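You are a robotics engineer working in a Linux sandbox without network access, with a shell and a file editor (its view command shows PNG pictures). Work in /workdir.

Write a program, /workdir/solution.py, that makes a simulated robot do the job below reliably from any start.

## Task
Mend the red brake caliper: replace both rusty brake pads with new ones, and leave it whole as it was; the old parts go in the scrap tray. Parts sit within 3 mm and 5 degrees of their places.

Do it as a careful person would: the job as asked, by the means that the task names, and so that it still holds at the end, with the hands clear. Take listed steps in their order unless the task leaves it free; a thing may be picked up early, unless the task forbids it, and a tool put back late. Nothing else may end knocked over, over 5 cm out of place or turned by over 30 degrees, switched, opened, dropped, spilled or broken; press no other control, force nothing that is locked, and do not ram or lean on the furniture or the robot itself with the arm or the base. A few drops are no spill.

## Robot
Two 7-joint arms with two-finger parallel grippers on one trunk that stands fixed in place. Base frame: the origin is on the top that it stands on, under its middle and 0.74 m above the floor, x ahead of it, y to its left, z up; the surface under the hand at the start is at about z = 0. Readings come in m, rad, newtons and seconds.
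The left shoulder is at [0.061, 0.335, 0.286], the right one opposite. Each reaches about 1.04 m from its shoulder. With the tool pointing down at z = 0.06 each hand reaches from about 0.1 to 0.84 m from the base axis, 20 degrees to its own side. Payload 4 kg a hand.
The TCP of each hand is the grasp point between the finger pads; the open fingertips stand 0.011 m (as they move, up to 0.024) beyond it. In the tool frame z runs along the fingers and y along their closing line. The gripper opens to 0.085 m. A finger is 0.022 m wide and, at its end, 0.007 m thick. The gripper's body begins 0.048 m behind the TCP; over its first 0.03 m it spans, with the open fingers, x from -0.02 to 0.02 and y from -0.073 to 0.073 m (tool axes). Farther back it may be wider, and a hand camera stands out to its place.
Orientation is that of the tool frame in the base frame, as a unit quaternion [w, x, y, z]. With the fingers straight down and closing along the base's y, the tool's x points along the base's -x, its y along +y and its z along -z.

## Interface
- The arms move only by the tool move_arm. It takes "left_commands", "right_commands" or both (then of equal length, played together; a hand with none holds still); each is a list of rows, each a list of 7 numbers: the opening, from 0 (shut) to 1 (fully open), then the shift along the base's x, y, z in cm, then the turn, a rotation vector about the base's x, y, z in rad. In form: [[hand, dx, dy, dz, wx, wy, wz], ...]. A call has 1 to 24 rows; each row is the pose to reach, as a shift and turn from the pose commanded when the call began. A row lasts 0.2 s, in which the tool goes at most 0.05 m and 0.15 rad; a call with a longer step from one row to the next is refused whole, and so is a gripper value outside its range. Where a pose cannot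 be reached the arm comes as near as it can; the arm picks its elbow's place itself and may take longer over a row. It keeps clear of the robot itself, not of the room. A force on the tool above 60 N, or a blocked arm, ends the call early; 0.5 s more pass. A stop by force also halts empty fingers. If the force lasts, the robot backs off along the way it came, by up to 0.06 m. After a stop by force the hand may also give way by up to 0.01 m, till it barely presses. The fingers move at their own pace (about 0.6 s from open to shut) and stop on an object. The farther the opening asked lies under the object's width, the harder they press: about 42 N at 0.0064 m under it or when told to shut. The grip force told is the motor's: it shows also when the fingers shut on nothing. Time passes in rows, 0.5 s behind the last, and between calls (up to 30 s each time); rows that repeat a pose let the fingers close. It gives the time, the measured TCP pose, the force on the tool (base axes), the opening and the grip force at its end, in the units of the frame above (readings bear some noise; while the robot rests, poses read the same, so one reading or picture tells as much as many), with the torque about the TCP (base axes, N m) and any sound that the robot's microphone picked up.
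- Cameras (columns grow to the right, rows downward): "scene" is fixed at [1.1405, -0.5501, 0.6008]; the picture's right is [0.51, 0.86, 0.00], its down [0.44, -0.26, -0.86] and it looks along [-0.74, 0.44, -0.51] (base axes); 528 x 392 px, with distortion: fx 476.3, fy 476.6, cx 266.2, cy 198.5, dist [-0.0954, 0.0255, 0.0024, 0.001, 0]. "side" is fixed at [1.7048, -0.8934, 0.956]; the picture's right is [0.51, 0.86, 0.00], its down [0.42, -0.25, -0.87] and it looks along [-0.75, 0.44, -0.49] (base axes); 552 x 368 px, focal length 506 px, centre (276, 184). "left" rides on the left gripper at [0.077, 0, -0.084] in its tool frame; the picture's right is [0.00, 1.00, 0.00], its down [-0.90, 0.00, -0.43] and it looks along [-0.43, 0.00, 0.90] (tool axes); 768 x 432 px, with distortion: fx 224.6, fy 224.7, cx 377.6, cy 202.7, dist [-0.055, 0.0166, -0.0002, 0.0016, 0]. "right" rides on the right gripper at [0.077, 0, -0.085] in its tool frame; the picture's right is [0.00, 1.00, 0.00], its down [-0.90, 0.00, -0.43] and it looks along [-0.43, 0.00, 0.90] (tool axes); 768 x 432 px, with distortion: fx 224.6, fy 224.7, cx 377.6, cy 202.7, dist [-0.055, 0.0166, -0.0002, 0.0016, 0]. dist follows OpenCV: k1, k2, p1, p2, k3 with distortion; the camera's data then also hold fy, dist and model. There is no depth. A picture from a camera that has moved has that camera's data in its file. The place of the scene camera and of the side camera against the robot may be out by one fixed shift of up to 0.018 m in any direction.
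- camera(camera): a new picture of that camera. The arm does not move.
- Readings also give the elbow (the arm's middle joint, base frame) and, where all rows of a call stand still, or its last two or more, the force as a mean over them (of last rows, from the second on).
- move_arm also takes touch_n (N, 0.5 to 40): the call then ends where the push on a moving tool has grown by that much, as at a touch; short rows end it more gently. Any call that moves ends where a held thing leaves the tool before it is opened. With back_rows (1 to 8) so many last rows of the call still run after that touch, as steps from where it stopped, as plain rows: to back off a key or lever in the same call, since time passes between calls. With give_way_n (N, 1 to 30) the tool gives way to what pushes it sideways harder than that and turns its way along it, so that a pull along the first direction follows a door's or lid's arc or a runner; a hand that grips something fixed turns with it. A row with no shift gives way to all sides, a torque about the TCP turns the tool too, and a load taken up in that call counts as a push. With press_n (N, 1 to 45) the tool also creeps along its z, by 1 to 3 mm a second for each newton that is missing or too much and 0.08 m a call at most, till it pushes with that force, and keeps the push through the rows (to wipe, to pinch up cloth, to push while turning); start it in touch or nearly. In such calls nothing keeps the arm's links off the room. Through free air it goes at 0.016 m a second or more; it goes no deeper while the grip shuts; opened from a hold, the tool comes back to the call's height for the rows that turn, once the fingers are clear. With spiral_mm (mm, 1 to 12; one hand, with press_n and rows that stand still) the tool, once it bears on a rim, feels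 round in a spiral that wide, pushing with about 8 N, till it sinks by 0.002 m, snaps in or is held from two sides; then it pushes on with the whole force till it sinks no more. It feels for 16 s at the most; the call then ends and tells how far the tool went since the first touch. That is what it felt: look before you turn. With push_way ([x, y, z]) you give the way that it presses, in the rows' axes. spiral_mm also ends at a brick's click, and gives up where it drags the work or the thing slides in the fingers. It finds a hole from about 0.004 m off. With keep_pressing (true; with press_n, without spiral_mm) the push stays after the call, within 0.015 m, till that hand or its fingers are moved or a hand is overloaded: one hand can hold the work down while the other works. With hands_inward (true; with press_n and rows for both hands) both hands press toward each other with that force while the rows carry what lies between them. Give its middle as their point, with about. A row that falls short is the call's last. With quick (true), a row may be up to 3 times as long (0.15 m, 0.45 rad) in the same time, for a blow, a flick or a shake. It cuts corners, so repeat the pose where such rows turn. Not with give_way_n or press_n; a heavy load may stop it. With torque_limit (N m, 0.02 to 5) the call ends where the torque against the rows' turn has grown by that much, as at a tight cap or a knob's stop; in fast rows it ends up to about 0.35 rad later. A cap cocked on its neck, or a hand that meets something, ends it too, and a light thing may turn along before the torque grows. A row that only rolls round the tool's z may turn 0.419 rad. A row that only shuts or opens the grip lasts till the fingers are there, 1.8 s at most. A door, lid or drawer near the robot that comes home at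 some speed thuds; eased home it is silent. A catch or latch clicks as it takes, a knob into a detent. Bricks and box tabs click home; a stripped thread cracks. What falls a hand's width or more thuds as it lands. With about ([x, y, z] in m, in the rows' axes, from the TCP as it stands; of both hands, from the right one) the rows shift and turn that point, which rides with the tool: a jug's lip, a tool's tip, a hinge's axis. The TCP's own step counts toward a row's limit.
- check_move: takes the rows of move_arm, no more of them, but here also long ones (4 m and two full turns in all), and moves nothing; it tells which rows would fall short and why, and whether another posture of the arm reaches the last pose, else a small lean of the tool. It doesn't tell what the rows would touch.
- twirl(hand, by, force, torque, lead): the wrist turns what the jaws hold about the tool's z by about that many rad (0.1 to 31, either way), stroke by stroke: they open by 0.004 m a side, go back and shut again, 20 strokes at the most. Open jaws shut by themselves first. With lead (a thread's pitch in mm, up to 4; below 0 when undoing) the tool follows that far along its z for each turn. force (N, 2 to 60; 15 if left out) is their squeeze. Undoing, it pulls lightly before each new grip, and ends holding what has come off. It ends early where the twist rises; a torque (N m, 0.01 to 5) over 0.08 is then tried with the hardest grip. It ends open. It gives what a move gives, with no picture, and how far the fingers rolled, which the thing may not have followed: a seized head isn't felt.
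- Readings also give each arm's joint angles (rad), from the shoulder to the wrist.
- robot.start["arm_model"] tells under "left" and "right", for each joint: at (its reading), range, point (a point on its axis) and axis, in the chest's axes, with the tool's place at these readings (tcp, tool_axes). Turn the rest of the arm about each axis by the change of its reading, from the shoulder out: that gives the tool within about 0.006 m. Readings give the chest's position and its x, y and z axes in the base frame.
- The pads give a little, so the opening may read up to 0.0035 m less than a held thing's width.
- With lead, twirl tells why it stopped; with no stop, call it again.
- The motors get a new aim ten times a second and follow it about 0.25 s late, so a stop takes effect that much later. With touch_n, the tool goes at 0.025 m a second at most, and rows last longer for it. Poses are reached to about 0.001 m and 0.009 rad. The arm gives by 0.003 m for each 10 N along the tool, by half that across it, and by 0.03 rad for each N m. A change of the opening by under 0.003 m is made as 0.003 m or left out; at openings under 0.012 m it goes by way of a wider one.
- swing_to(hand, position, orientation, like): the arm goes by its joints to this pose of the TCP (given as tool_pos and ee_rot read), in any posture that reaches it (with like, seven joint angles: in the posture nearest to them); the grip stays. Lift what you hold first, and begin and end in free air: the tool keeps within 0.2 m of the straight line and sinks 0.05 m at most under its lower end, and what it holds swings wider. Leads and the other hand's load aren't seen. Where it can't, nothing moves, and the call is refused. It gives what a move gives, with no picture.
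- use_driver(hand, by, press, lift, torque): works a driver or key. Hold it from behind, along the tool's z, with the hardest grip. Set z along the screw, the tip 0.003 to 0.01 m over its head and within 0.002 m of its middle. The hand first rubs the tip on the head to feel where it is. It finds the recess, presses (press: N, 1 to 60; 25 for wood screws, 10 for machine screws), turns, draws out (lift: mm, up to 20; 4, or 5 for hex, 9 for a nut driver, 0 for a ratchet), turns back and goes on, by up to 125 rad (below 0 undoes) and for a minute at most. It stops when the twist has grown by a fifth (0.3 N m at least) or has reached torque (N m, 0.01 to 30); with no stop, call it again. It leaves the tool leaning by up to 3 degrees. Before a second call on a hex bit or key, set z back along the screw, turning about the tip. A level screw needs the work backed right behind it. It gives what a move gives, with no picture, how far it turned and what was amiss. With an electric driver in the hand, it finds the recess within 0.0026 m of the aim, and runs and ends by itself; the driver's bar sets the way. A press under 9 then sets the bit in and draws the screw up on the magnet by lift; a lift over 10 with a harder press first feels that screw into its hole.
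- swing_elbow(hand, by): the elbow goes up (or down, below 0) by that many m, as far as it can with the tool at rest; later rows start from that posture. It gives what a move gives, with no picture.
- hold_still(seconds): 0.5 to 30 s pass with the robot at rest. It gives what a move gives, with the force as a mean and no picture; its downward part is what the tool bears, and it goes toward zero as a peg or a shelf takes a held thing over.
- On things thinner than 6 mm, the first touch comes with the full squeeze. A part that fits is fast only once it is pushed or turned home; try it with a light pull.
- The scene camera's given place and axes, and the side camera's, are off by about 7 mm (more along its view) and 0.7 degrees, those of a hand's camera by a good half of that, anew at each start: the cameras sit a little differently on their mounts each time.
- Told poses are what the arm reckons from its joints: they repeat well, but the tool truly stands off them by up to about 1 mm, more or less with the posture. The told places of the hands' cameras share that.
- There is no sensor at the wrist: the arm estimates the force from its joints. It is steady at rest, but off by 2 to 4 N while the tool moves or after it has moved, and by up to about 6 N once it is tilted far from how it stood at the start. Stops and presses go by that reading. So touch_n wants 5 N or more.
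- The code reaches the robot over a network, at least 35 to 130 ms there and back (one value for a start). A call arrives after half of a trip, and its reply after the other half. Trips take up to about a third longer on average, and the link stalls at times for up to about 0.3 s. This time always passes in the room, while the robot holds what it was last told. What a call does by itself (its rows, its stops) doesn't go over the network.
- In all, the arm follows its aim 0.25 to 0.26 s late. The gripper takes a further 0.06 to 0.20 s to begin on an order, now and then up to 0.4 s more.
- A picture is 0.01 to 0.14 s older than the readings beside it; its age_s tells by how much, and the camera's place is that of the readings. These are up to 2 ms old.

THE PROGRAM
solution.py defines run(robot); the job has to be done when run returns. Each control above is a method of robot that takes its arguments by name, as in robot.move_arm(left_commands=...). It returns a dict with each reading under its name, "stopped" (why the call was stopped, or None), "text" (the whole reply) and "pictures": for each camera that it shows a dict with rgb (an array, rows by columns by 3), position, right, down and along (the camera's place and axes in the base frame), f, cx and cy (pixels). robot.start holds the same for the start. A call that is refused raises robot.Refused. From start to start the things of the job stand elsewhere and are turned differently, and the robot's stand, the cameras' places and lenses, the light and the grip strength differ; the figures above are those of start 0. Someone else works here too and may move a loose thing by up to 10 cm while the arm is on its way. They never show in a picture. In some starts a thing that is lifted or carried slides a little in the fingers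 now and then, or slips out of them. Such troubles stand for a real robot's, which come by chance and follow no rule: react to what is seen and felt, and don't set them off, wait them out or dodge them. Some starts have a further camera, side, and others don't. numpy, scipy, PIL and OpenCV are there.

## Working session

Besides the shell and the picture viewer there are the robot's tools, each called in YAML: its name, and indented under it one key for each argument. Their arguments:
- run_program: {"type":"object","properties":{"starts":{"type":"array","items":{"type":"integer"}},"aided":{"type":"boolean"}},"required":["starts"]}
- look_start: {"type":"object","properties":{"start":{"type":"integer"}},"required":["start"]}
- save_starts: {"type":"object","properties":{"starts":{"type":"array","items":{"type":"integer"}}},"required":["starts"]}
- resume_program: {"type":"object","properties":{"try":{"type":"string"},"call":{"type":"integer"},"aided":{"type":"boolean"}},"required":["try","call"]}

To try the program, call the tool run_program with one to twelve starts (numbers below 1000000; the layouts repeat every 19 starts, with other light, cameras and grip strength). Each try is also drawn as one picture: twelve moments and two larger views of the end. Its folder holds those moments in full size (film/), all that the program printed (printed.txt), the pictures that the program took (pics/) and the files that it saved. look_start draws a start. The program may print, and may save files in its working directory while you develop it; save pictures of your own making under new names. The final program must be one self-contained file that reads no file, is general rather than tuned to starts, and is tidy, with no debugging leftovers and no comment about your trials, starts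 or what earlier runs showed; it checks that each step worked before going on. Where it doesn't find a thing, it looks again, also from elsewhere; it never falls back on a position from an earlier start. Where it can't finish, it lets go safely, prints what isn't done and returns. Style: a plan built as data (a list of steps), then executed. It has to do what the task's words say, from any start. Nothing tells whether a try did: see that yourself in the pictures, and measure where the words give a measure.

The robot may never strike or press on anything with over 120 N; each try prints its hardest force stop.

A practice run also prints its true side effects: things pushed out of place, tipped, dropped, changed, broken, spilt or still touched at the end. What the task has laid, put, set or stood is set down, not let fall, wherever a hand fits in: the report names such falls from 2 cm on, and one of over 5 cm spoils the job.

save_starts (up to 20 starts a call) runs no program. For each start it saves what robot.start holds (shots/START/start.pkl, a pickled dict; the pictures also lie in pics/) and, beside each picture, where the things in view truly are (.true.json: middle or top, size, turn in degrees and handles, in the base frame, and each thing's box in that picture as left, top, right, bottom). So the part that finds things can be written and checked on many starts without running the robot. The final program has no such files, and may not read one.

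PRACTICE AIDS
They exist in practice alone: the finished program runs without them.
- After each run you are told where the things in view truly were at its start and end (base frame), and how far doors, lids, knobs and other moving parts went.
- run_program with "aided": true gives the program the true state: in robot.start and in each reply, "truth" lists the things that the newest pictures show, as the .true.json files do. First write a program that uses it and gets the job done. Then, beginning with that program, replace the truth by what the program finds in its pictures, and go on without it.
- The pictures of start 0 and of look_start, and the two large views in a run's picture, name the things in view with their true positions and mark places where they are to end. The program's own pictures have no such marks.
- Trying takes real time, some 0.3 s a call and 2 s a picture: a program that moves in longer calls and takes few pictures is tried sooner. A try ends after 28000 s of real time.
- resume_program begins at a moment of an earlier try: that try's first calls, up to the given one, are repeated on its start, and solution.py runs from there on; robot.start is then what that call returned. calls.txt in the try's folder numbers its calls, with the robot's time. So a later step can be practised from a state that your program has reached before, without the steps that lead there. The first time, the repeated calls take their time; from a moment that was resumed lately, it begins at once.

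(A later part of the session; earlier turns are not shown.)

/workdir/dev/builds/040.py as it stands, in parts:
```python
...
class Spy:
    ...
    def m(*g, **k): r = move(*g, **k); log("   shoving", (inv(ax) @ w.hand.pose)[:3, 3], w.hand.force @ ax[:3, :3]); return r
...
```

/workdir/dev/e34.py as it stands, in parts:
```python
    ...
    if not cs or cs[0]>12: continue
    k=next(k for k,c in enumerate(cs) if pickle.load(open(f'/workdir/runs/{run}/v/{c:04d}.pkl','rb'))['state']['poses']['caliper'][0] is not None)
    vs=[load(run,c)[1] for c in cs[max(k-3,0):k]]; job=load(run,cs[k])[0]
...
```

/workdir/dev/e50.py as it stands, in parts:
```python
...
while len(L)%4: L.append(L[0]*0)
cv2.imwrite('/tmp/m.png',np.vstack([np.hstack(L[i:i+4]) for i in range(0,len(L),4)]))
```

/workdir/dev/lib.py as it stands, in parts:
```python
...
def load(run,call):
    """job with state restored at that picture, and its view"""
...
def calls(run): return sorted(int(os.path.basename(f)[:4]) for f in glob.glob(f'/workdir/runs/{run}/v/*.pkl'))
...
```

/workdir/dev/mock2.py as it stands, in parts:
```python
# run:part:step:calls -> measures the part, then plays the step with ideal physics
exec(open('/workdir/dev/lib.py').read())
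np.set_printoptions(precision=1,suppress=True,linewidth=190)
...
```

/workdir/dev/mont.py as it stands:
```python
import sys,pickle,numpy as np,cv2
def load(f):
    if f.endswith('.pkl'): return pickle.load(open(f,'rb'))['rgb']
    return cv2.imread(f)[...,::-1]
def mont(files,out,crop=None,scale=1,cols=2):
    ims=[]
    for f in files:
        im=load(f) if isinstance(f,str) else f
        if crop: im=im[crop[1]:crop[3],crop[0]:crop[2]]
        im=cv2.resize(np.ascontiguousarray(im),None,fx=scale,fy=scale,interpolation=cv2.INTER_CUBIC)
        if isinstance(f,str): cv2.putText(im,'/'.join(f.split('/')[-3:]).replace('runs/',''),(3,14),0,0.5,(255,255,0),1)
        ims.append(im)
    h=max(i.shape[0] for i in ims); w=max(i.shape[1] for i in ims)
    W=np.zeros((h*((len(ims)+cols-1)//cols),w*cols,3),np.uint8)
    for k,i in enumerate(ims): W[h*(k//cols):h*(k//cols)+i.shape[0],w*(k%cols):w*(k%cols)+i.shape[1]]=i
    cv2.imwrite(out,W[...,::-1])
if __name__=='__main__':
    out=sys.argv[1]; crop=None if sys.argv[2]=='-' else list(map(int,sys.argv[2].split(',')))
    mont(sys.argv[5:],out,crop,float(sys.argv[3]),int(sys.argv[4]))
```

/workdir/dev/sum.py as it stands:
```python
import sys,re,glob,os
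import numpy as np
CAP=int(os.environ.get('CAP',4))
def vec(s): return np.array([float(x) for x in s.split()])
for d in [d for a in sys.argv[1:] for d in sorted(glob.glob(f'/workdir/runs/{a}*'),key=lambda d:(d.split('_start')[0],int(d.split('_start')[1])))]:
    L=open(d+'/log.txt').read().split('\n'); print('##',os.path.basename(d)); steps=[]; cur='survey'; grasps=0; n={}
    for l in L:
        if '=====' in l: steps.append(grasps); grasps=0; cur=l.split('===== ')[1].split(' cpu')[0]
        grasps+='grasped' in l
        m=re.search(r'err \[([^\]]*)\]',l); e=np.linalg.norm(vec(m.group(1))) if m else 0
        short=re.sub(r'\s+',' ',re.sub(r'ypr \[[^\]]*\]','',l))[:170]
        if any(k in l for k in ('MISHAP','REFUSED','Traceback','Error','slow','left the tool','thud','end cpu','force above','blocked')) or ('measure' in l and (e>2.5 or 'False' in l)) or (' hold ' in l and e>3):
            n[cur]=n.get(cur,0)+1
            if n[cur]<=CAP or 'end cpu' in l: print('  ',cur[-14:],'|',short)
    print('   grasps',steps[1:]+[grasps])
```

run_program:
  starts: [2029,3003,3017,3022,3036,3041,3055,3060,3074,3079]
  aided: true

```text
start 2029: the program ran to its end; ended at 1591 s after 806 calls; force stops 0; side effects: none; picture: runs/050_start2029/film.png
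truly, at the start (base frame, m): new brake pad middle [0.145, 0.202, 0.036], turned -90.0 degrees; new brake pad middle [0.145, 0.138, 0.036], turned -90.0 degrees; cross spring middle [0.165, -0.07, 0.095], turned -90.0 degrees; pad pin middle [0.138, -0.072, 0.096], turned 178.0 degrees; pad pin middle [0.192, -0.072, 0.096], turned 178.0 degrees; pin clip middle [0.165, -0.029, 0.106], turned -90.0 degrees; rusty brake pad middle [0.165, -0.048, 0.072], turned -90.0 degrees; rusty brake pad middle [0.165, -0.092, 0.072], turned 90.0 degrees; scrap top [0.22, -0.335, 0.004], turned -69.0 degrees; leaflet middle [0.418, 0.055, 0.133], turned -69.0 degrees; scrap tray middle [0.22, -0.335, 0.015], turned -69.0 degrees
truly, at the end (base frame, m): new brake pad middle [0.165, -0.051, 0.072], turned -90.0 degrees; new brake pad middle [0.165, -0.088, 0.072], turned 90.0 degrees; cross spring middle [0.164, -0.07, 0.095], turned -90.0 degrees; pad pin middle [0.138, -0.072, 0.096], turned 0.0 degrees; pad pin middle [0.192, -0.072, 0.096], turned -1.0 degrees; pin clip middle [0.165, -0.029, 0.106], turned -90.0 degrees; rusty brake pad middle [0.218, -0.293, 0.009], turned -66.0 degrees; rusty brake pad middle [0.223, -0.365, 0.008], turned -165.0 degrees; scrap top [0.22, -0.335, 0.004], turned -69.0 degrees; leaflet middle [0.418, 0.055, 0.133], turned -69.0 degrees
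Both pads are replaced and the caliper is whole again.

start 3003: the program ran to its end; ended at 3181 s after 1182 calls; force stops 0; side effects: none; picture: runs/050_start3003/film.png
truly, at the start (base frame, m): new brake pad middle [0.145, 0.202, 0.036], turned -90.0 degrees; new brake pad middle [0.145, 0.138, 0.036], turned -90.0 degrees; cross spring middle [0.165, -0.07, 0.095], turned -90.0 degrees; pad pin middle [0.138, -0.072, 0.096], turned 178.0 degrees; pad pin middle [0.192, -0.072, 0.096], turned 178.0 degrees; pin clip middle [0.165, -0.029, 0.106], turned -90.0 degrees; rusty brake pad middle [0.165, -0.048, 0.072], turned -90.0 degrees; rusty brake pad middle [0.165, -0.092, 0.072], turned 90.0 degrees; scrap top [0.224, -0.352, 0.004], turned -105.0 degrees; leaflet middle [0.43, 0.022, 0.133], turned -89.0 degrees; scrap tray middle [0.224, -0.352, 0.015], turned -105.0 degrees
truly, at the end (base frame, m): new brake pad middle [0.165, -0.051, 0.072], turned -90.0 degrees; new brake pad middle [0.165, -0.088, 0.072], turned 90.0 degrees; cross spring middle [0.165, -0.07, 0.095], turned -90.0 degrees; pad pin middle [0.138, -0.072, 0.096], turned 1.0 degrees; pad pin middle [0.195, -0.123, 0.059], turned 57.0 degrees; pin clip middle [0.441, -0.581, 0.003], turned 105.0 degrees; rusty brake pad middle [0.244, -0.317, 0.008], turned -107.0 degrees; rusty brake pad middle [0.21, -0.381, 0.008], turned 165.0 degrees; scrap top [0.224, -0.352, 0.004], turned -105.0 degrees; leaflet middle [0.444, 0.024, 0.133], turned -86.0 degrees
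Stopped, because there is no way to move the second pin. Not done: push the second pin home; snap the clip on.

start 3017: the program ran to its end; ended at 1316 s after 645 calls; force stops 0; side effects: none; picture: runs/050_start3017/film.png
truly, at the start (base frame, m): new brake pad middle [0.145, 0.202, 0.036], turned -90.0 degrees; new brake pad middle [0.145, 0.138, 0.036], turned -90.0 degrees; cross spring middle [0.165, -0.07, 0.095], turned -90.0 degrees; pad pin middle [0.138, -0.072, 0.096], turned 178.0 degrees; pad pin middle [0.192, -0.072, 0.096], turned 178.0 degrees; pin clip middle [0.165, -0.029, 0.106], turned -90.0 degrees; rusty brake pad middle [0.165, -0.048, 0.072], turned -90.0 degrees; rusty brake pad middle [0.165, -0.092, 0.072], turned 90.0 degrees; scrap top [0.22, -0.335, 0.004], turned -69.0 degrees; leaflet middle [0.418, 0.055, 0.133], turned -69.0 degrees; scrap tray middle [0.22, -0.335, 0.015], turned -69.0 degrees
truly, at the end (base frame, m): new brake pad middle [0.165, -0.051, 0.072], turned -90.0 degrees; new brake pad middle [0.164, -0.089, 0.072], turned 90.0 degrees; cross spring middle [0.165, -0.069, 0.095], turned -90.0 degrees; pad pin middle [0.138, -0.072, 0.096], turned 0.0 degrees; pad pin middle [0.192, -0.071, 0.096], turned -178.0 degrees; pin clip middle [0.165, -0.029, 0.106], turned -90.0 degrees; rusty brake pad middle [0.216, -0.291, 0.008], turned 141.0 degrees; rusty brake pad middle [0.232, -0.362, 0.008], turned -161.0 degrees; scrap top [0.22, -0.335, 0.004], turned -69.0 degrees; leaflet middle [0.418, 0.055, 0.133], turned -69.0 degrees
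Both pads are replaced and the caliper is whole again.

start 3022: the program ran to its end; ended at 1667 s after 830 calls; force stops 0; side effects: none; picture: runs/050_start3022/film.png
truly, at the start (base frame, m): new brake pad middle [0.145, 0.202, 0.036], turned -90.0 degrees; new brake pad middle [0.145, 0.138, 0.036], turned -90.0 degrees; cross spring middle [0.165, -0.07, 0.095], turned -90.0 degrees; pad pin middle [0.138, -0.072, 0.096], turned 178.0 degrees; pad pin middle [0.192, -0.072, 0.096], turned 178.0 degrees; pin clip middle [0.165, -0.029, 0.106], turned -90.0 degrees; rusty brake pad middle [0.165, -0.048, 0.072], turned -90.0 degrees; rusty brake pad middle [0.165, -0.092, 0.072], turned 90.0 degrees; scrap top [0.224, -0.352, 0.004], turned -105.0 degrees; leaflet middle [0.43, 0.022, 0.133], turned -89.0 degrees; scrap tray middle [0.224, -0.352, 0.015], turned -105.0 degrees
truly, at the end (base frame, m): new brake pad middle [0.165, -0.051, 0.072], turned -90.0 degrees; new brake pad middle [0.165, -0.089, 0.072], turned 90.0 degrees; cross spring middle [0.164, -0.07, 0.095], turned -89.0 degrees; pad pin middle [0.138, -0.072, 0.096], turned 0.0 degrees; pad pin middle [0.192, -0.071, 0.096], turned 0.0 degrees; pin clip middle [0.165, -0.029, 0.106], turned -90.0 degrees; rusty brake pad middle [0.245, -0.318, 0.008], turned -105.0 degrees; rusty brake pad middle [0.208, -0.381, 0.008], turned 168.0 degrees; scrap top [0.224, -0.352, 0.004], turned -105.0 degrees; leaflet middle [0.43, 0.022, 0.133], turned -89.0 degrees
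Both pads are replaced and the caliper is whole again.

start 3036: the program ran to its end; ended at 1614 s after 752 calls; force stops 0; side effects: none; picture: runs/050_start3036/film.png
truly, at the start (base frame, m): new brake pad middle [0.145, 0.202, 0.036], turned -90.0 degrees; new brake pad middle [0.145, 0.138, 0.036], turned -90.0 degrees; cross spring middle [0.165, -0.07, 0.095], turned -90.0 degrees; pad pin middle [0.138, -0.072, 0.096], turned 178.0 degrees; pad pin middle [0.192, -0.072, 0.096], turned 178.0 degrees; pin clip middle [0.165, -0.029, 0.106], turned -90.0 degrees; rusty brake pad middle [0.165, -0.048, 0.072], turned -90.0 degrees; rusty brake pad middle [0.165, -0.092, 0.072], turned 90.0 degrees; scrap top [0.22, -0.335, 0.004], turned -69.0 degrees; leaflet middle [0.418, 0.055, 0.133], turned -69.0 degrees; scrap tray middle [0.22, -0.335, 0.015], turned -69.0 degrees
truly, at the end (base frame, m): new brake pad middle [0.166, -0.051, 0.072], turned -90.0 degrees; new brake pad middle [0.165, -0.089, 0.072], turned 90.0 degrees; cross spring middle [0.165, -0.07, 0.095], turned -90.0 degrees; pad pin middle [0.138, -0.072, 0.096], turned -1.0 degrees; pad pin middle [0.192, -0.072, 0.096], turned -2.0 degrees; pin clip middle [0.165, -0.029, 0.106], turned -90.0 degrees; rusty brake pad middle [0.232, -0.365, 0.013], turned 115.0 degrees; rusty brake pad middle [0.187, -0.315, 0.008], turned 152.0 degrees; scrap top [0.22, -0.335, 0.004], turned -69.0 degrees; leaflet middle [0.418, 0.055, 0.133], turned -69.0 degrees
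Both pads are replaced and the caliper is whole again.

start 3041: the program ran to its end; ended at 1642 s after 816 calls; force stops 0; side effects: none; picture: runs/050_start3041/film.png
truly, at the start (base frame, m): new brake pad middle [0.145, 0.202, 0.036], turned -90.0 degrees; new brake pad middle [0.145, 0.138, 0.036], turned -90.0 degrees; cross spring middle [0.165, -0.07, 0.095], turned -90.0 degrees; pad pin middle [0.138, -0.072, 0.096], turned 178.0 degrees; pad pin middle [0.192, -0.072, 0.096], turned 178.0 degrees; pin clip middle [0.165, -0.029, 0.106], turned -90.0 degrees; rusty brake pad middle [0.165, -0.048, 0.072], turned -90.0 degrees; rusty brake pad middle [0.165, -0.092, 0.072], turned 90.0 degrees; scrap top [0.224, -0.352, 0.004], turned -105.0 degrees; leaflet middle [0.43, 0.022, 0.133], turned -89.0 degrees; scrap tray middle [0.224, -0.352, 0.015], turned -105.0 degrees
truly, at the end (base frame, m): new brake pad middle [0.165, -0.051, 0.072], turned -90.0 degrees; new brake pad middle [0.165, -0.089, 0.072], turned 90.0 degrees; cross spring middle [0.164, -0.07, 0.095], turned -90.0 degrees; pad pin middle [0.138, -0.071, 0.096], turned 0.0 degrees; pad pin middle [0.192, -0.071, 0.096], turned 0.0 degrees; pin clip middle [0.165, -0.029, 0.106], turned -90.0 degrees; rusty brake pad middle [0.225, -0.393, 0.008], turned 79.0 degrees; rusty brake pad middle [0.226, -0.32, 0.008], turned 167.0 degrees; scrap top [0.224, -0.352, 0.004], turned -105.0 degrees; leaflet middle [0.43, 0.022, 0.133], turned -89.0 degrees
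Both pads are replaced and the caliper is whole again.

start 3055: the program ran to its end; ended at 1555 s after 750 calls; force stops 0; side effects: none; picture: runs/050_start3055/film.png
truly, at the start (base frame, m): new brake pad middle [0.145, 0.202, 0.036], turned -90.0 degrees; new brake pad middle [0.145, 0.138, 0.036], turned -90.0 degrees; cross spring middle [0.165, -0.07, 0.095], turned -90.0 degrees; pad pin middle [0.138, -0.072, 0.096], turned 178.0 degrees; pad pin middle [0.192, -0.072, 0.096], turned 178.0 degrees; pin clip middle [0.165, -0.029, 0.106], turned -90.0 degrees; rusty brake pad middle [0.165, -0.048, 0.072], turned -90.0 degrees; rusty brake pad middle [0.165, -0.092, 0.072], turned 90.0 degrees; scrap top [0.22, -0.335, 0.004], turned -69.0 degrees; leaflet middle [0.418, 0.055, 0.133], turned -69.0 degrees; scrap tray middle [0.22, -0.335, 0.015], turned -69.0 degrees
truly, at the end (base frame, m): new brake pad middle [0.166, -0.051, 0.072], turned -90.0 degrees; new brake pad middle [0.165, -0.088, 0.072], turned 90.0 degrees; cross spring middle [0.165, -0.07, 0.095], turned -90.0 degrees; pad pin middle [0.138, -0.072, 0.096], turned -1.0 degrees; pad pin middle [0.192, -0.071, 0.096], turned 0.0 degrees; pin clip middle [0.165, -0.029, 0.106], turned -90.0 degrees; rusty brake pad middle [0.242, -0.361, 0.013], turned 119.0 degrees; rusty brake pad middle [0.193, -0.316, 0.008], turned 161.0 degrees; scrap top [0.22, -0.335, 0.004], turned -69.0 degrees; leaflet middle [0.418, 0.055, 0.133], turned -69.0 degrees
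Both pads are replaced and the caliper is whole again.

start 3060: the program ran to its end; ended at 1998 s after 975 calls; force stops 0; side effects: none; picture: runs/050_start3060/film.png
truly, at the start (base frame, m): new brake pad middle [0.145, 0.202, 0.036], turned -90.0 degrees; new brake pad middle [0.145, 0.138, 0.036], turned -90.0 degrees; cross spring middle [0.165, -0.07, 0.095], turned -90.0 degrees; pad pin middle [0.138, -0.072, 0.096], turned 178.0 degrees; pad pin middle [0.192, -0.072, 0.096], turned 178.0 degrees; pin clip middle [0.165, -0.029, 0.106], turned -90.0 degrees; rusty brake pad middle [0.165, -0.048, 0.072], turned -90.0 degrees; rusty brake pad middle [0.165, -0.092, 0.072], turned 90.0 degrees; scrap top [0.224, -0.352, 0.004], turned -105.0 degrees; leaflet middle [0.43, 0.022, 0.133], turned -89.0 degrees; scrap tray middle [0.224, -0.352, 0.015], turned -105.0 degrees
truly, at the end (base frame, m): new brake pad middle [0.165, -0.051, 0.072], turned -90.0 degrees; new brake pad middle [0.165, -0.089, 0.072], turned 90.0 degrees; cross spring middle [0.166, -0.07, 0.095], turned -91.0 degrees; pad pin middle [0.138, -0.072, 0.096], turned 179.0 degrees; pad pin middle [0.192, -0.071, 0.096], turned -1.0 degrees; pin clip middle [0.165, -0.029, 0.106], turned -90.0 degrees; rusty brake pad middle [0.225, -0.392, 0.008], turned 66.0 degrees; rusty brake pad middle [0.205, -0.315, 0.008], turned 164.0 degrees; scrap top [0.224, -0.352, 0.004], turned -105.0 degrees; leaflet middle [0.43, 0.022, 0.133], turned -89.0 degrees
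Both pads are replaced and the caliper is whole again.

start 3074: the program ran to its end; ended at 1387 s after 674 calls; force stops 0; side effects: none; picture: runs/050_start3074/film.png
truly, at the start (base frame, m): new brake pad middle [0.145, 0.202, 0.036], turned -90.0 degrees; new brake pad middle [0.145, 0.138, 0.036], turned -90.0 degrees; cross spring middle [0.165, -0.07, 0.095], turned -90.0 degrees; pad pin middle [0.138, -0.072, 0.096], turned 178.0 degrees; pad pin middle [0.192, -0.072, 0.096], turned 178.0 degrees; pin clip middle [0.165, -0.029, 0.106], turned -90.0 degrees; rusty brake pad middle [0.165, -0.048, 0.072], turned -90.0 degrees; rusty brake pad middle [0.165, -0.092, 0.072], turned 90.0 degrees; scrap top [0.22, -0.335, 0.004], turned -69.0 degrees; leaflet middle [0.418, 0.055, 0.133], turned -69.0 degrees
truly, at the end (base frame, m): new brake pad middle [0.165, -0.051, 0.072], turned -90.0 degrees; new brake pad middle [0.165, -0.089, 0.072], turned 90.0 degrees; cross spring middle [0.165, -0.07, 0.095], turned -90.0 degrees; pad pin middle [0.138, -0.072, 0.096], turned 0.0 degrees; pad pin middle [0.192, -0.072, 0.096], turned 0.0 degrees; pin clip middle [0.165, -0.029, 0.106], turned -90.0 degrees; rusty brake pad middle [0.244, -0.363, 0.008], turned 108.0 degrees; rusty brake pad middle [0.204, -0.303, 0.008], turned -154.0 degrees; scrap top [0.22, -0.335, 0.004], turned -69.0 degrees; leaflet middle [0.418, 0.055, 0.133], turned -69.0 degrees
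Both pads are replaced and the caliper is whole again.

start 3079: the program ran to its end; ended at 570 s after 193 calls; force stops 0; side effects: none; picture: runs/050_start3079/film.png
truly, at the start (base frame, m): new brake pad middle [0.145, 0.202, 0.036], turned -90.0 degrees; new brake pad middle [0.145, 0.138, 0.036], turned -90.0 degrees; cross spring middle [0.165, -0.07, 0.095], turned -90.0 degrees; pad pin middle [0.138, -0.072, 0.096], turned 178.0 degrees; pad pin middle [0.192, -0.072, 0.096], turned 178.0 degrees; pin clip middle [0.165, -0.029, 0.106], turned -90.0 degrees; rusty brake pad middle [0.165, -0.048, 0.072], turned -90.0 degrees; rusty brake pad middle [0.165, -0.092, 0.072], turned 90.0 degrees; scrap top [0.224, -0.352, 0.004], turned -105.0 degrees; leaflet middle [0.43, 0.022, 0.133], turned -89.0 degrees; scrap tray middle [0.224, -0.352, 0.015], turned -105.0 degrees
truly, at the end (base frame, m): new brake pad middle [0.145, 0.202, 0.036], turned -90.0 degrees; new brake pad middle [0.145, 0.138, 0.036], turned -90.0 degrees; cross spring middle [0.165, -0.07, 0.095], turned -90.0 degrees; pad pin middle [0.138, -0.072, 0.096], turned 178.0 degrees; pad pin middle [0.192, -0.072, 0.096], turned 178.0 degrees; pin clip middle [0.413, -0.295, 0.017], turned -138.0 degrees; rusty brake pad middle [0.165, -0.048, 0.072], turned -90.0 degrees; rusty brake pad middle [0.165, -0.092, 0.072], turned 90.0 degrees; scrap top [0.224, -0.352, 0.004], turned -105.0 degrees
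Stopped, because the clip was not found. Not done: pull the clip off; draw the first pin; draw the second pin; lift the spring off; scrap the first old pad; scrap the second old pad; fit the first new pad; fit the second new pad; put the spring back; push the first pin home; push the second pin home; snap the clip on.
```

```bash
cd /workdir && CAP=3 python3 dev/sum.py 050 | cut -c1-170 | grep -v "end cpu"; cat dev/lq.sh
```

```text
## 050_start2029
   the second pin |  209 412.3 ! move_arm [ 190.7 -154.6 110.9] [ 0.5 -0.1 2.2] stopped in row 5 (right hand): the held thing left the tool; the commanded pose is now the
   the second pin |  209 412.3 MISHAP in twist the second pin slipped out of the fingers
   econd pin home |  710 1384.8 measure second pin True [ 196.8 -149.2 111.6] seat [77.6 4.5 15.8] err [ 4.8 -5.2 14.6] true yaw 0.0 tilt 89
   econd pin home |  720 1403.3 MISHAP in grasp the fingers missed the second pin
   grasps [1, 3, 3, 1, 1, 1, 1, 2, 1, 2, 1, 1]
## 050_start3003
   the second pin |  154 332.5 ! move_arm [ 194.5 -154.6 111.6] [-2.5 1.8 0.4] stopped in row 4 (right hand): the held thing left the tool; the commanded pose is now the 
   the second pin |  154 332.5 MISHAP in twist the second pin slipped out of the fingers
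   second new pad |  425 939.0 ! move_arm [ 253.6 -105.3 240.3] [-0.5 0.3 0. ] stopped in row 14 (right hand): the held thing left the tool; the commanded pose is now the
   second new pad |  425 939.0 MISHAP in go the second new pad slipped out of the fingers
   second new pad |  440 976.8 slow measure 14.24
   econd pin home |  798 1764.9 measure second pin True [ 80.2 -104.4 3.8] err [-57.8 -32.4 -92.2] true yaw 1.0 tilt 91
   econd pin home |  798 1764.9 MISHAP in drag there is no way to move the second pin
   econd pin home |  808 1803.7 slow spot 12.03
   grasps [1, 2, 3, 1, 1, 1, 1, 5, 1, 2, 1]
## 050_start3017
   grasps [1, 2, 3, 1, 1, 1, 1, 2, 1, 1, 1, 1]
## 050_start3022
    the first pin |  101 241.8 ! move_arm [ 135.2 -154.6 111.5] [-0.1 -0.2 1.4] stopped in row 4 (right hand): the held thing left the tool; the commanded pose is now the
    the first pin |  101 241.8 MISHAP in twist the first pin slipped out of the fingers
   first pin home |  584 1220.2 measure first pin True [ 137.1 -147.5 91.7] seat [75.7 -0.7 -4.2] err [-0.9 -3.5 -2.3] true yaw 5.0 tilt 93
   grasps [1, 3, 3, 1, 1, 1, 1, 2, 1, 2, 2, 1]
## 050_start3036
   first pin home |  492 1059.8 ! move_arm [ 140.7 -132. 117.4] [1.9 0.1 2.5] stopped in row 4 (right hand): the held thing left the tool; the commanded pose is now the m
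   first pin home |  492 1059.8 MISHAP in twist the first pin slipped out of the fingers
   ap the clip on |  662 1380.4 ! move_arm [ 488.2 -460.9 61.3] [ 1.7 0.2 -0.5] stopped in row 6 (right hand): the held thing left the tool; the commanded pose is now the
   ap the clip on |  662 1380.4 MISHAP in take the clip slipped out of the fingers
   grasps [1, 3, 2, 1, 1, 1, 1, 2, 1, 2, 1, 3]
## 050_start3041
   econd pin home |  755 1512.2 measure second pin True [191.9 -74.4 95.9] seat [3. 0. 0.] err [-0.1 2.6 -0.1] true yaw 1.0 tilt 90
   grasps [1, 2, 2, 1, 1, 1, 1, 2, 1, 3, 2, 1]
## 050_start3055
   the second pin |  154 335.9 ! move_arm [ 189.5 -155.2 111.1] [1.4 0.9 0.1] stopped in row 5 (right hand): the held thing left the tool; the commanded pose is now the m
   the second pin |  154 335.9 MISHAP in twist the second pin slipped out of the fingers
    first new pad |  355 780.2 ! move_arm [142.9 137.9 123.8] [ 0.7 -1.1 0.6] stopped in row 9 (right hand): the held thing left the tool; the commanded pose is now the m
    first new pad |  355 780.2 MISHAP in take the first new pad slipped out of the fingers
   econd pin home |  614 1272.2 measure second pin True [ 193.9 -152.1 101.3] seat [80.2 1.9 5.5] err [ 0.9 -2.1 3.3] true yaw 0.0 tilt 88
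   econd pin home |  629 1300.5 ! move_arm [ 195.4 -183.8 113.7] [ 0.6 -0.6 0.1] stopped in row 4 (right hand): the held thing left the tool; the commanded pose is now th
   econd pin home |  629 1300.5 MISHAP in twist the second pin slipped out of the fingers
   grasps [1, 2, 3, 1, 1, 1, 2, 2, 1, 1, 3, 1]
## 050_start3060
   second new pad |  419 884.9 ! move_arm [148.8 202.4 87.8] [ 0.9 -0.3 -1.8] stopped in row 4 (right hand): the held thing left the tool; the commanded pose is now the m
   second new pad |  419 884.9 MISHAP in take the second new pad slipped out of the fingers
   he spring back |  565 1184.6 MISHAP in fit the spring does not go in
   econd pin home |  820 1679.7 ! move_arm [ 192. -141.6 119.3] [ 2.2 -0.4 -1.1] stopped in row 4 (right hand): the held thing left the tool; the commanded pose is now th
   econd pin home |  820 1679.7 MISHAP in twist the second pin slipped out of the fingers
   econd pin home |  830 1701.6 measure second pin True [ 190.9 -148.4 78.5] seat [ 76.8 -1.7 -17.5] err [ 0.9 -0.4 -2.5] true yaw 31.0 tilt 109
   grasps [1, 3, 3, 1, 1, 1, 1, 3, 2, 2, 2, 1]
## 050_start3074
   second new pad |  349 761.7 ! move_arm [ 426.7 -312. 326.4] [1.4 0. 0.5] stopped in row 7 (right hand): the held thing left the tool; the commanded pose is now the mea
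   second new pad |  350 767.0 MISHAP in go the second new pad slipped out of the fingers
   first pin home |  540 1138.3 measure first pin True [ 139. -124.6 96.1] seat [53. 0.9 0.2] err [-0. -2.6 -0.9] true yaw 1.0 tilt 88
   grasps [1, 2, 2, 1, 1, 1, 1, 4, 1, 1, 1, 1]
## 050_start3079
   l the clip off |  38 108.2 ! move_arm [ 240.4 -173.2 309.4] [-2.5 -0.3 -2.3] stopped in row 19 (right hand): the held thing left the tool; the commanded pose is now th
   l the clip off |  38 108.2 MISHAP in go the clip slipped out of the fingers
   l the clip off |  52 139.3 measure clip False [ 238.1 -168.5 -8.2] err [-174.9 126.5 -25.2] true yaw -138.0 tilt 0
   grasps [1]
#!/bin/bash
# lq.sh run from to [include-regex]
awk -v a=$2 -v b=$3 '$1>=a && $1<=b' /workdir/runs/$1/log.txt | grep -E "${4:-measure|choose|grasped|MISHAP|release|INJECTED|REFUSED|=====|slow}" | sed -E 's/ +/ /g; s/\[ /[/g; s/ \]/]/g; s/^ ?([0-9]+) [0-9.]+/\1/; s/move_arm //; s/(first|second) //; s/true yaw/ty/; s/([0-9]{2,})\.[0-9]*/\1/g; s/ q \[.*//' | cut -c1-${W:-130} | uniq -f1 -c | sed -E 's/^ +1 //'
```

```bash
cd /workdir && sed -n '/pull the clip/,$p' runs/050_start3079/log.txt | grep -v "  search" | sed -E 's/ +/ /g' | cut -c1-170 | head -60
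```

```text
 23 65.8 ===== pull the clip off cpu 11.53 pics 8
 23 65.8 find clip
 28 81.5 fit clip 0.69 [164.8 -28.5 105.5] ypr [-90.2 0.2 -0.3] seat [-0.5 -0. -0.5] err [-0.2 0.5 -0.5] true yaw -90.0 tilt 0
 28 81.5 judge 0.81
 28 81.5 measure clip True [164.8 -29. 106. ] ypr [-90.1 0. 0. ] seat [ 0. -0. 0.] err [-0.2 0. -0. ] true yaw -90.0 tilt 0
 28 81.5 choose grip [-9.5 0. 24.5] [ 5. -0. -8.7] w 20 cost 0.58 goal [ 500. -520. 3.] tool z [ 8.4 2.2 -5. ] q [-1. 1.1 0. 2.3 -1.2 -1.1 -0.2]
 36 100.4 grasped clip [165.1 -19.2 130.7] w 20.00 q [ 1.1 0.7 0.3 1.7 -0.3 1.3 0. ]
 37 103.8 ! move_arm [164.4 -19.2 200.6] [ 0.1 -1.9 -1.2] heard: pop
 38 108.2 ! move_arm [ 240.4 -173.2 309.4] [-2.5 -0.3 -2.3] stopped in row 19 (right hand): the held thing left the tool; the commanded pose is now the measured one heard
 38 108.2 MISHAP in go the clip slipped out of the fingers
 38 108.2 recover
 40 110.4 find clip
 52 139.3 fit clip 0.16 [ 238.1 -168.5 -8.2] ypr [-142. -23.1 -7. ] err [-174.9 126.5 -25.2] true yaw -138.0 tilt 0
 52 139.3 judge -5.33
 52 139.3 fit scrap tray 0.75 [ 223.2 -353.5 15. ] ypr [-104.6 0. 0. ] err [-0.8 -1.5 0. ] true yaw -105.0 tilt 0
 52 139.3 measure clip False [ 238.1 -168.5 -8.2] ypr [-142. -23.1 -7. ] err [-174.9 126.5 -25.2] true yaw -138.0 tilt 0
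 61 162.6 fit scrap tray 0.79 [ 222.9 -352.4 15. ] ypr [-104.7 0. 0. ] err [-1.1 -0.4 0. ] true yaw -105.0 tilt 0
 61 162.6 fit clip 0.25 [ 419. -280.1 -9.9] ypr [ -71.3 59.3 -107.4] err [ 6. 14.9 -26.9] true yaw -138.0 tilt 0
 61 162.6 judge -2.94
 75 206.8 fit clip 0.19 [ 416.3 -280. -10.3] ypr [ -89.3 54.7 -111.7] err [ 3.3 15. -27.3] true yaw -138.0 tilt 0
 75 206.8 judge -4.21
 75 206.8 fit scrap tray 0.78 [ 222. -352.5 15. ] ypr [-104.7 0. 0. ] err [-2. -0.5 0. ] true yaw -105.0 tilt 0
 75 206.8 fit clip 0.19 [ 421. -295.4 -10.6] ypr [-137.2 55.4 9.4] err [ 8. -0.4 -27.6] true yaw -138.0 tilt 0
 75 206.8 judge -2.73
 75 206.8 measure clip False [ 421. -295.4 -10.6] ypr [ 42.8 -55.4 -9.4] err [ 8. -0.4 -27.6] true yaw -138.0 tilt 0
 85 236.3 fit scrap tray 0.75 [ 223.2 -351.8 15. ] ypr [-104.6 0. 0. ] err [-0.8 0.2 0. ] true yaw -105.0 tilt 0
 85 236.3 fit clip 0.33 [ 415.4 -295.3 -3.6] ypr [45.7 43.1 20.9] err [ 2.4 -0.3 -20.6] true yaw -138.0 tilt 0
 85 236.3 judge -2.63
 94 259.8 fit clip 0.21 [ 415.7 -294.6 -4.5] ypr [44.8 41.3 20.1] err [ 2.7 0.4 -21.5] true yaw -138.0 tilt 0
 94 259.8 judge -3.51
 94 259.8 fit scrap tray 0.65 [ 220.6 -351.4 15. ] ypr [-105.4 0. 0. ] err [-3.4 0.6 0. ] true yaw -105.0 tilt 0
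 94 259.8 fit clip 0.19 [ 417.9 -292.8 -6.1] ypr [-141.3 66.9 -0. ] err [ 4.9 2.2 -23.1] true yaw -138.0 tilt 0
 94 259.8 judge -1.42
 94 259.8 measure clip False [ 417.9 -292.8 -6.1] ypr [ 38.7 -66.9 0. ] err [ 4.9 2.2 -23.1] true yaw -138.0 tilt 0
 103 287.8 fit scrap tray 0.62 [ 222.3 -352.4 15. ] ypr [-104.5 0. 0. ] err [-1.7 -0.4 0. ] true yaw -105.0 tilt 0
 103 287.8 fit clip 0.24 [ 421.6 -299.3 5.7] ypr [-155.4 40.7 86.4] err [ 8.6 -4.3 -11.3] true yaw -138.0 tilt 0
 103 287.8 judge -2.34
 117 331.5 fit clip 0.19 [ 420.4 -298.8 5.9] ypr [-155.1 38.8 86.4] err [ 7.4 -3.8 -11.1] true yaw -138.0 tilt 0
 117 331.5 judge -3.85
 117 331.5 fit scrap tray 0.85 [ 221.8 -352.5 15. ] ypr [-104.6 0. 0. ] err [-2.2 -0.5 0. ] true yaw -105.0 tilt 0
 117 331.5 fit clip 0.21 [ 415.5 -317. -12. ] ypr [ 67.8 49.4 -129.4] err [ 2.5 -22. -29. ] true yaw -138.0 tilt 0
 117 331.5 judge -4.11
 117 331.5 measure clip False [ 420.4 -298.8 5.9] ypr [-155.1 38.8 86.4] err [ 7.4 -3.8 -11.1] true yaw -138.0 tilt 0
 117 331.5 fit clip 0.29 [ 135.9 -329.5 18. ] ypr [-16.4 42.5 52.2] err [-277.1 -34.5 1. ] true yaw -138.0 tilt 0
 117 331.5 judge -1.38
 129 366.5 fit clip 0.18 [ 132.6 -335.2 17.3] ypr [-35.8 54.6 44.5] err [-280.4 -40.2 0.3] true yaw -138.0 tilt 0
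 129 366.5 judge -1.93
 129 366.5 fit scrap tray 0.75 [ 223.5 -351.4 15. ] ypr [-104.4 0. 0. ] err [-0.5 0.6 0. ] true yaw -105.0 tilt 0
 129 366.5 measure clip False [ 132.6 -335.2 17.3] ypr [-35.8 54.6 44.5] err [-280.4 -40.2 0.3] true yaw -138.0 tilt 0
 129 366.5 fit clip 0.12 [ 148.9 -309.6 34.8] ypr [124.5 39.2 132.5] err [-264.1 -14.6 17.8] true yaw -138.0 tilt 0
 129 366.5 judge -2.23
 137 387.6 fit clip 0.23 [ 150.8 -309.4 34.2] ypr [124.4 39.3 133.2] err [-262.2 -14.4 17.2] true yaw -138.0 tilt 0
 137 387.6 judge -4.22
 137 387.6 fit scrap tray 0.88 [ 223.4 -351.6 15. ] ypr [-104.6 0. 0. ] err [-0.6 0.4 0. ] true yaw -105.0 tilt 0
 137 387.6 measure clip False [ 150.8 -309.4 34.2] ypr [124.4 39.3 133.2] err [-262.2 -14.4 17.2] true yaw -138.0 tilt 0
 146 413.1 fit scrap tray 0.69 [ 223.4 -353.3 15. ] ypr [-104.7 0. 0. ] 
 146 413.1 fit clip 0.44 [ -82.1 -343.2 5.4] ypr [ 5.1 54.6 -94.4] err [-495.1 -48.2 -11.6] true yaw -138.0 tilt 0
 146 413.1 judge -1.36
 152 437.1 fit clip 0.17 [ -82.2 -339.4 3.5] ypr [ -0.8 48.1 -96.8] err [-495.2 -44.4 -13.5] true yaw -138.0 tilt 0
 152 437.1 judge -2.69
```

```bash
cd /workdir && sed -n '/^def clip_shape/,/^def /p;/^def pin_shape/,/^def /p;/^def spring_shape/,/^def /p;/^def pad_shape/,/^def /p' src/b_models.py; W=150 dev/lq.sh 050_start3003 420 860 | head -70
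```

```text
def pad_shape(colour, thickness):
    """The origin is the middle of the back's lower edge; x runs to the lining and z to the ears."""
    solids = [Solid(colour, prism(0, (0, 5), rounded(both(38), (0, 48), 3))),
              Solid("dark", box((5, thickness), both(35.5), (1, 43)))]
    for s in SIDES:
        solids += [Solid(colour, box((0, 5), (s * 8.2, s * 35.5), (45, 51))),
                   Solid(colour, prism(0, (0, 5), rounded((s * 19, s * 35.5), (45, 65), 3)))]
    return solids


def pin_shape():
def pin_shape():
    """The origin is the middle and x runs to the head. The flanks mirror the bench, so only a core shows."""
    solids = []
    for radius, profile in (3, ((-52, 1.5), (-47.5, 3), (38, 3))), (5.5, ((37.5, 5.5), (51.5, 5.5))):
        whole = lathe(0, (0, 0), *profile)
        solids += [Solid("steel", whole * (1, 0.7, 0.45) + (0, 0, 0.5 * radius)),
                   Solid("mirror", whole * (1, 0.1, 0.5) - (0, 0, 0.5 * radius), crisp=False)]
    return solids


def clip_shape():
def clip_shape():
    """The origin is the middle; the bar runs along y, with its slots downward and the tab on top."""
    solids = [Solid("gold", box(both(3), both(10), (-1, 17))),
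              Solid("gold", box(both(1.15), both(36), (-8.5, -1))),
              Solid("gold", box(both(1.15), both(24.6), (-17, -8)))]
    return solids + [Solid("gold", box(both(1.15), (s * 30.4, s * 36), (-17, -8))) for s in SIDES]


def spring_shape():
def spring_shape():
    """The origin lies under the knob, level with the feet; the short arm runs along x."""
    solids = [Solid("steel", box(both(28.5), both(7), (4.5, 6.5))),
              Solid("steel", box(both(8), both(34), (6.5, 8.5))),
              Solid("steel", box(both(7), both(7), (6, 22.5)))]
    for s in SIDES:
        solids += [Solid("steel", box(both(8), (s * 33.5, s * 35.5), (7, 14))),
                   Solid("steel", box(both(8), (s * 33.5, s * 35.5), (0, 7)), crisp=False)]
    return solids


def rack_shape():
422 grasped new pad [361 -299 57] w 15
425 ! [253 -105 240] [-0.5 0.3 0.] stopped in row 14 (right hand): the held thing left the tool; the commanded pose is now the measured one heard: thu
425 MISHAP in go the new pad slipped out of the fingers
440 measure new pad True [286 -76 7.5] ypr [152 90 0.] err [-0.2 0.1 -0.5] ty -31 tilt 90
440 slow measure 14
440 choose: none
440 choose grip [-27 34 40] [10 0. -0.] w 0 cost 1.81 goal [315 -162 15] tool z [0. -0. -10]
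465 measure new pad True [287 -143 7.4] ypr [152 90 0.] err [-0.9 0.4 -0.6] ty -31 tilt 90
465 choose: none
465 choose grip [-25 25 44] [9.4 3. -1.6] w 0 cost 2.78 goal [315 -228 14] tool z [-0. -3.4 -9.4]
485 measure new pad True [287 -213 7.6] ypr [152 90 0.] err [-0.7 0.5 -0.4] ty -31 tilt 90
485 choose: none
485 choose grip [-25 -8.2 23] [9.4 -1.8 2.9] w 0 cost 1.92 goal [411 -283 15] tool z [-1.7 3. -9.4]
504 measure new pad True [381 -268 7.6] ypr [150 90 0.] err [-0.3 -0.5 -0.4] ty -32 tilt 90
      3 504 choose: none
504 choose grip [-3. 0. 34] [10 -0. 0.] w 76 cost 1.50 goal [503 -437 15] tool z [-0. -0. -10]
514 grasped new pad [380 -267 14] w 75
521 release new pad [480 -459 7.8] ypr [73 89 -151] [-2.1 0.4 -2.]
531 measure new pad True [480 -459 7.6] ypr [-135 90 0.] err [-0.7 0.2 -0.4] ty 42 tilt 90
531 choose: none
531 choose grip [-8.9 -0. 38] [7.1 0. -7.1] w 76 cost 1.50 goal [458 -507 0.] tool z [1.8 6.8 -7.1]
542 grasped new pad [475 -464 21] w 75
549 release new pad [460 -500 32] ypr [75 -0.1 0.4] [-3.3 0.5 1.6]
559 measure new pad True [459 -499 32] ypr [75 -0. 0.] err [-0.8 0.2 0.5] ty 75 tilt 0
559 choose grip [7.5 0. 57] [-0. 0. -10] w 15 cost 0.00 goal [164 -43 40] tool z [0. 0. -10]
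569 grasped new pad [459 -499 57] w 14
582 release new pad [164 -51 80] ypr [-90 0. -0.1] seat [-0.1 0.2 7.5] [-1.3 2. -0.8]
592 measure new pad True [164 -51 72] ypr [-89 0. 0.] seat [0. -0. 0.] err [-0.5 -0.3 0.5] ty -90 tilt 0
592 ===== put the spring back cpu 110 pics 88
598 measure spring True [359 -419 11] ypr [-179 -0. -0.] err [-0.1 0.2 -0.8] ty -180 tilt 0
598 choose grip [0. 0. 34] [0. -0. -10] w 14 cost 0.00 goal [164 -69 84] tool z [0. -0. -10]
610 grasped spring [360 -419 35] w 14
623 release spring [164 -69 94] ypr [-89 0.3 -0.1] seat [-0.5 0.2 -0.7] [-1.4 0.3 0.3]
629 measure spring True [164 -69 95] ypr [-89 0. 0.] seat [0. 0. 0.] err [-0.4 0.2 0.2] ty -90 tilt 0
629 ===== push the pin home cpu 113 pics 93
634 measure pin True [243 140 4.4] ypr [89 -1.7 0.] err [-0.1 -0.8 0.4] ty 178 tilt 88
634 choose grip [-1.2 0. 23] [2.6 0. -9.7] w 6 cost 1.29 goal [137 -168 96] tool z [-2. -2.6 -9.4]
645 grasped pin [244 138 26] w 5.90
678 release pin [137 -133 93] ypr [-90 0.5 -12] seat [61 -0.2 -2.2] [0.8 0.1 -0.5]
684 measure pin True [137 -135 94] ypr [-90 3.4 0.] seat [63 -0.2 -1.9] err [0.2 0. -0.] ty 3.0 tilt 93
684 choose grip [68 5.8 14] [-0. -5. -8.7] w 0 cost 1.84 goal [137 -135 96] tool z [-5. -0. -8.7]
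701 measure pin True [137 -133 94] ypr [-90 2.6 0.] seat [62 -0.4 -1.4] err [-0. 0.3 0.5] ty 3.0 tilt 93
701 choose grip [42 3.4 16] [2.6 -2. -9.4] w 11 cost 2.16 goal [137 -134 96] tool z [-2. -2.6 -9.4]
709 grasped pin [139 -176 108] w 10
722 release pin [137 -103 95] ypr [-89 -0.2 -0.3] seat [31 0.3 -0.8] [-1.3 -2.8 -0.9]
729 measure pin True [137 -107 95] ypr [-90 -0.1 0.] seat [35 -0. 0.] err [-0.8 0.4 -0.1] ty 0.0 tilt 91
729 choose grip [68 5.8 14] [-0. -5. -8.7] w 0 cost 1.64 goal [137 -107 96] tool z [-5. -0. -8.7]
750 measure pin True [137 -71 95] ypr [-89 0. 0.] seat [-0. 0. 0.] err [-0.9 0.3 -0.1] ty 1.0 tilt 91
750 ===== push the pin home cpu 123 pics 105
755 measure pin True [220 61 4.3] ypr [149 -1.7 0.] err [-0.2 0.1 0.3] ty -123 tilt 88
755 choose grip [-1.2 -0. 23] [2.6 0. -9.7] w 6 cost 1.00 goal [192 -168 96] tool z [-2. -2.6 -9.4]
767 grasped pin [222 60 26] w 5.90
791 release pin [193 -119 95] ypr [-90 -0.2 -12] seat [47 1.2 -0.7] [-1.1 -2.3 1.1]
798 measure pin True [80 -104 3.8] ypr [90 0.1 3.8] err [-57 -32 -92] ty 1.0 tilt 91
      2 798 choose: none
798 MISHAP in drag there is no way to move the pin
808 slow spot 12
808 measure pin False [163 -136 52] ypr [138 -52 0.] seat [64 -28 -43] err [-31 -13 -6.6] ty 57 tilt 162
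808 slow measure 15
826 measure pin False [136 110 -1.3] ypr [-1.3 -7.6 0.] err [-1.3 182 -97] ty 1.0 tilt 91
829 measure pin True [-82 -197 4.2] ypr [-88 -1.7 0.] err [-220 -125 -91] ty 1.0 tilt 91
      2 829 choose: none
829 MISHAP in drag there is no way to move the pin
832 measure pin True [-71 -195 19] ypr [98 11 -0.] err [-209 -123 -76] ty 1.0 tilt 91
      3 832 choose: none
832 choose grip [-32 -12 12] [-3.1 6.7 -6.7] w 6 cost 5.84 goal [340 -419 38] tool z [-4.5 5.6 -6.9]
844 MISHAP in grasp the fingers missed the pin
849 measure pin False [-67 -184 27] ypr [98 10 -0.] err [-205 -112 -68] ty 1.0 tilt 91
857 measure pin True [-73 -182 17] ypr [97 10 -0.] err [-211 -110 -78] ty 1.0 tilt 91
      2 857 choose: none
```

```bash
cd /workdir && W=170 dev/lq.sh 050_start3003 767 826 "." | grep -v "choose: none" | head -60; cat > /tmp/v.py <<'EOF'
exec(open('/workdir/dev/lib.py').read())
L=[]
for run,a,b in ('050_start3003',770,808),('050_start3079',62,75):
    for c in [c for c in calls(run) if a<=c<=b]:
        p=pickle.load(open(f'/workdir/runs/{run}/v/{c:04d}.pkl','rb')); im=cv2.imdecode(p['rgb'],1)[60:360,200:560].copy(); cv2.putText(im,f'{run[-4:]} {c}',(4,18),0,.6,(0,255,255),2); L.append(im)
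while len(L)%4: L.append(L[0]*0)
cv2.imwrite('/tmp/m.png',np.vstack([np.hstack(L[i:i+4]) for i in range(0,len(L),4)]))
EOF
python3 /tmp/v.py
```

```text
767 grasped pin [222 60 26] w 5.90
774 ! [197 -158 117] [-1.7 -0.2 -0.9] touch 7
776 ! [197 -158 117] [-1.9 0.8 -1.3] touch 7
776 felt pin [88 0.4 0.5] 7
779 ! [197 -158 116] [-2.2 0.8 -1.7] touch 7
781 ! [196 -157 116] [-1.3 0.3 -0.8] touch 7
781 felt pin [87 -0.7 -0.7] 7
790 twist -28 -> 28 [-1.1 -2.3 1.1]
791 search pin 0.13 0.52 [193 -119 95] ypr [-90 -0.2 -12] seat [47 1.2 -0.7] err [0.5 2. 2.1] ty 58 tilt 140
791 release pin [193 -119 95] ypr [-90 -0.2 -12] seat [47 1.2 -0.7] [-1.1 -2.3 1.1]
793 find pin
798 search pin -0.37 0.27 [193 -134 65] ypr [-90 36 -0.2] seat [63 1.4 -30] err [-1.2 -11 6.8] ty 57 tilt 162
798 fit pin 0.18 [194 -131 68] ypr [-90 36 -0.1] seat [59 1.6 -27] err [-1. -8.1 9.4] ty 57 tilt 162
798 search pin -0.29 0.38 [195 -103 79] ypr [-90 11 -11] seat [31 3.7 -16] err [0.9 20 20] ty 57 tilt 162
798 fit pin 0.32 [196 -103 79] ypr [-90 10 -11] seat [31 4.6 -16] err [1.8 19 20] ty 57 tilt 162
798 search pin -0.35 0.33 [196 -103 79] ypr [-90 10 0.] seat [31 4.6 -16] err [1.8 19 20] ty 57 tilt 162
798 judge -0.37
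798 fit scrap tray 0.81 [223 -352 15] ypr [75 0. 0.] err [-0.4 -0.6 0.] ty -105 tilt 0
798 search pin -0.37 0.27 [193 -134 65] ypr [-90 36 -0.2] seat [63 1.4 -30] err [-1.2 -11 6.8] ty 57 tilt 162
798 fit pin 0.18 [194 -131 68] ypr [-90 36 -0.1] seat [59 1.6 -27] err [-1. -8.1 9.4] ty 57 tilt 162
798 search pin 0.24 0.67 [78 -105 1.1] ypr [94 6.6 -0.5] err [-60 -33 -94] ty 1.0 tilt 91
798 search pin 0.26 0.67 [79 -104 4.3] ypr [90 0.3 3.8] err [-58 -32 -91] ty 1.0 tilt 91
798 fit pin 1.00 [80 -104 3.8] ypr [90 0.1 3.8] err [-57 -32 -92] ty 1.0 tilt 91
798 search pin 0.22 0.66 [82 -106 10] ypr [90 -1.7 0.] err [-55 -34 -85] ty 1.0 tilt 91
798 fit pin 0.49 [83 -106 10] ypr [90 -1.7 -0.] err [-54 -34 -85] ty 1.0 tilt 91
798 search pin 0.19 0.69 [80 -104 3.8] ypr [90 0.1 3.8] err [-57 -32 -92] ty 1.0 tilt 91
798 judge 1.37
798 search pin 0.25 0.63 [92 -112 28] ypr [79 -19 -31] err [-45 -40 -67] ty 1.0 tilt 91
798 search pin 0.22 0.64 [91 -110 27] ypr [78 -23 2.4] err [-46 -38 -68] ty 1.0 tilt 91
798 fit pin 0.54 [92 -109 27] ypr [77 -23 2.8] err [-45 -37 -68] ty 1.0 tilt 91
798 search pin 0.20 0.67 [92 -109 27] ypr [77 -23 0.] err [-45 -37 -68] ty 1.0 tilt 91
798 judge 0.94
798 search pin 0.21 0.42 [97 -142 35] ypr [-149 61 3.6] err [-40 -70 -60] ty 1.0 tilt 91
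798 search pin 0.35 0.67 [88 -150 18] ypr [-119 43 16] err [-106 -27 -40] ty 57 tilt 162
798 fit pin 0.43 [88 -150 18] ypr [-120 42 15] err [-106 -27 -40] ty 57 tilt 162
798 search pin 0.11 0.61 [88 -150 18] ypr [-120 42 0.] err [-106 -27 -40] ty 57 tilt 162
798 judge -2.11
798 fit pin 0.84 [81 -103 2.8] ypr [-88 0.9 -3.8] err [-57 -31 -93] ty 1.0 tilt 91
798 search pin 0.16 0.62 [82 -101 10] ypr [-86 -1.7 -0.] err [-55 -29 -85] ty 1.0 tilt 91
798 fit pin 0.43 [83 -101 10] ypr [-85 -1.7 0.] err [-55 -29 -85] ty 1.0 tilt 91
798 search pin 0.03 0.70 [81 -103 2.8] ypr [-88 0.9 -3.8] err [-57 -31 -93] ty 1.0 tilt 91
798 judge 0.90
798 measure pin True [80 -104 3.8] ypr [90 0.1 3.8] err [-57 -32 -92] ty 1.0 tilt 91
798 drag pin
798 MISHAP in drag there is no way to move the pin
798 recover
799 find pin
808 search pin 0.00 0.00 [80 -107 -11] ypr [82 2. -2.5] err [-57 -35 -107] ty 1.0 tilt 91
808 fit pin 0.60 [80 -103 -0.7] ypr [88 2.4 10] err [-57 -31 -96] ty 1.0 tilt 91
808 search pin -0.08 0.39 [80 -103 -0.7] ypr [88 2.4 0.] err [-57 -31 -96] ty 1.0 tilt 91
808 judge -0.26
808 fit scrap tray 0.73 [223 -353 15] ypr [75 0. 0.] err [-0.7 -1.5 0.] ty -105 tilt 0
808 search pin -0.40 0.18 [188 -147 64] ypr [-92 36 0.] seat [76 -4.3 -31] err [-6.8 -24 5.1] ty 57 tilt 162
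808 fit pin 0.03 [188 -147 64] ypr [-92 36 0.] seat [76 -4.3 -31] err [-6.8 -24 5.2] ty 57 tilt 162
808 search pin 0.30 0.58 [200 -144 -1.] ypr [152 -28 1.1] err [5.3 -21 -60] ty 57 tilt 162
808 search pin 0.30 0.67 [203 -143 0.6] ypr [-18 31 -5.5] err [8. -20 -58] ty 57 tilt 162
808 fit pin 0.53 [202 -143 0.8] ypr [-18 31 -5.5] err [7.9 -20 -58] ty 57 tilt 162
808 search pin 0.16 0.61 [202 -143 0.8] ypr [-18 31 0.] err [7.9 -20 -58] ty 57 tilt 162
808 judge -3.59
808 search pin 0.33 0.66 [163 -140 49] ypr [138 -52 -16] seat [68 -29 -46] err [-31 -17 -9.6] ty 57 tilt 162
```

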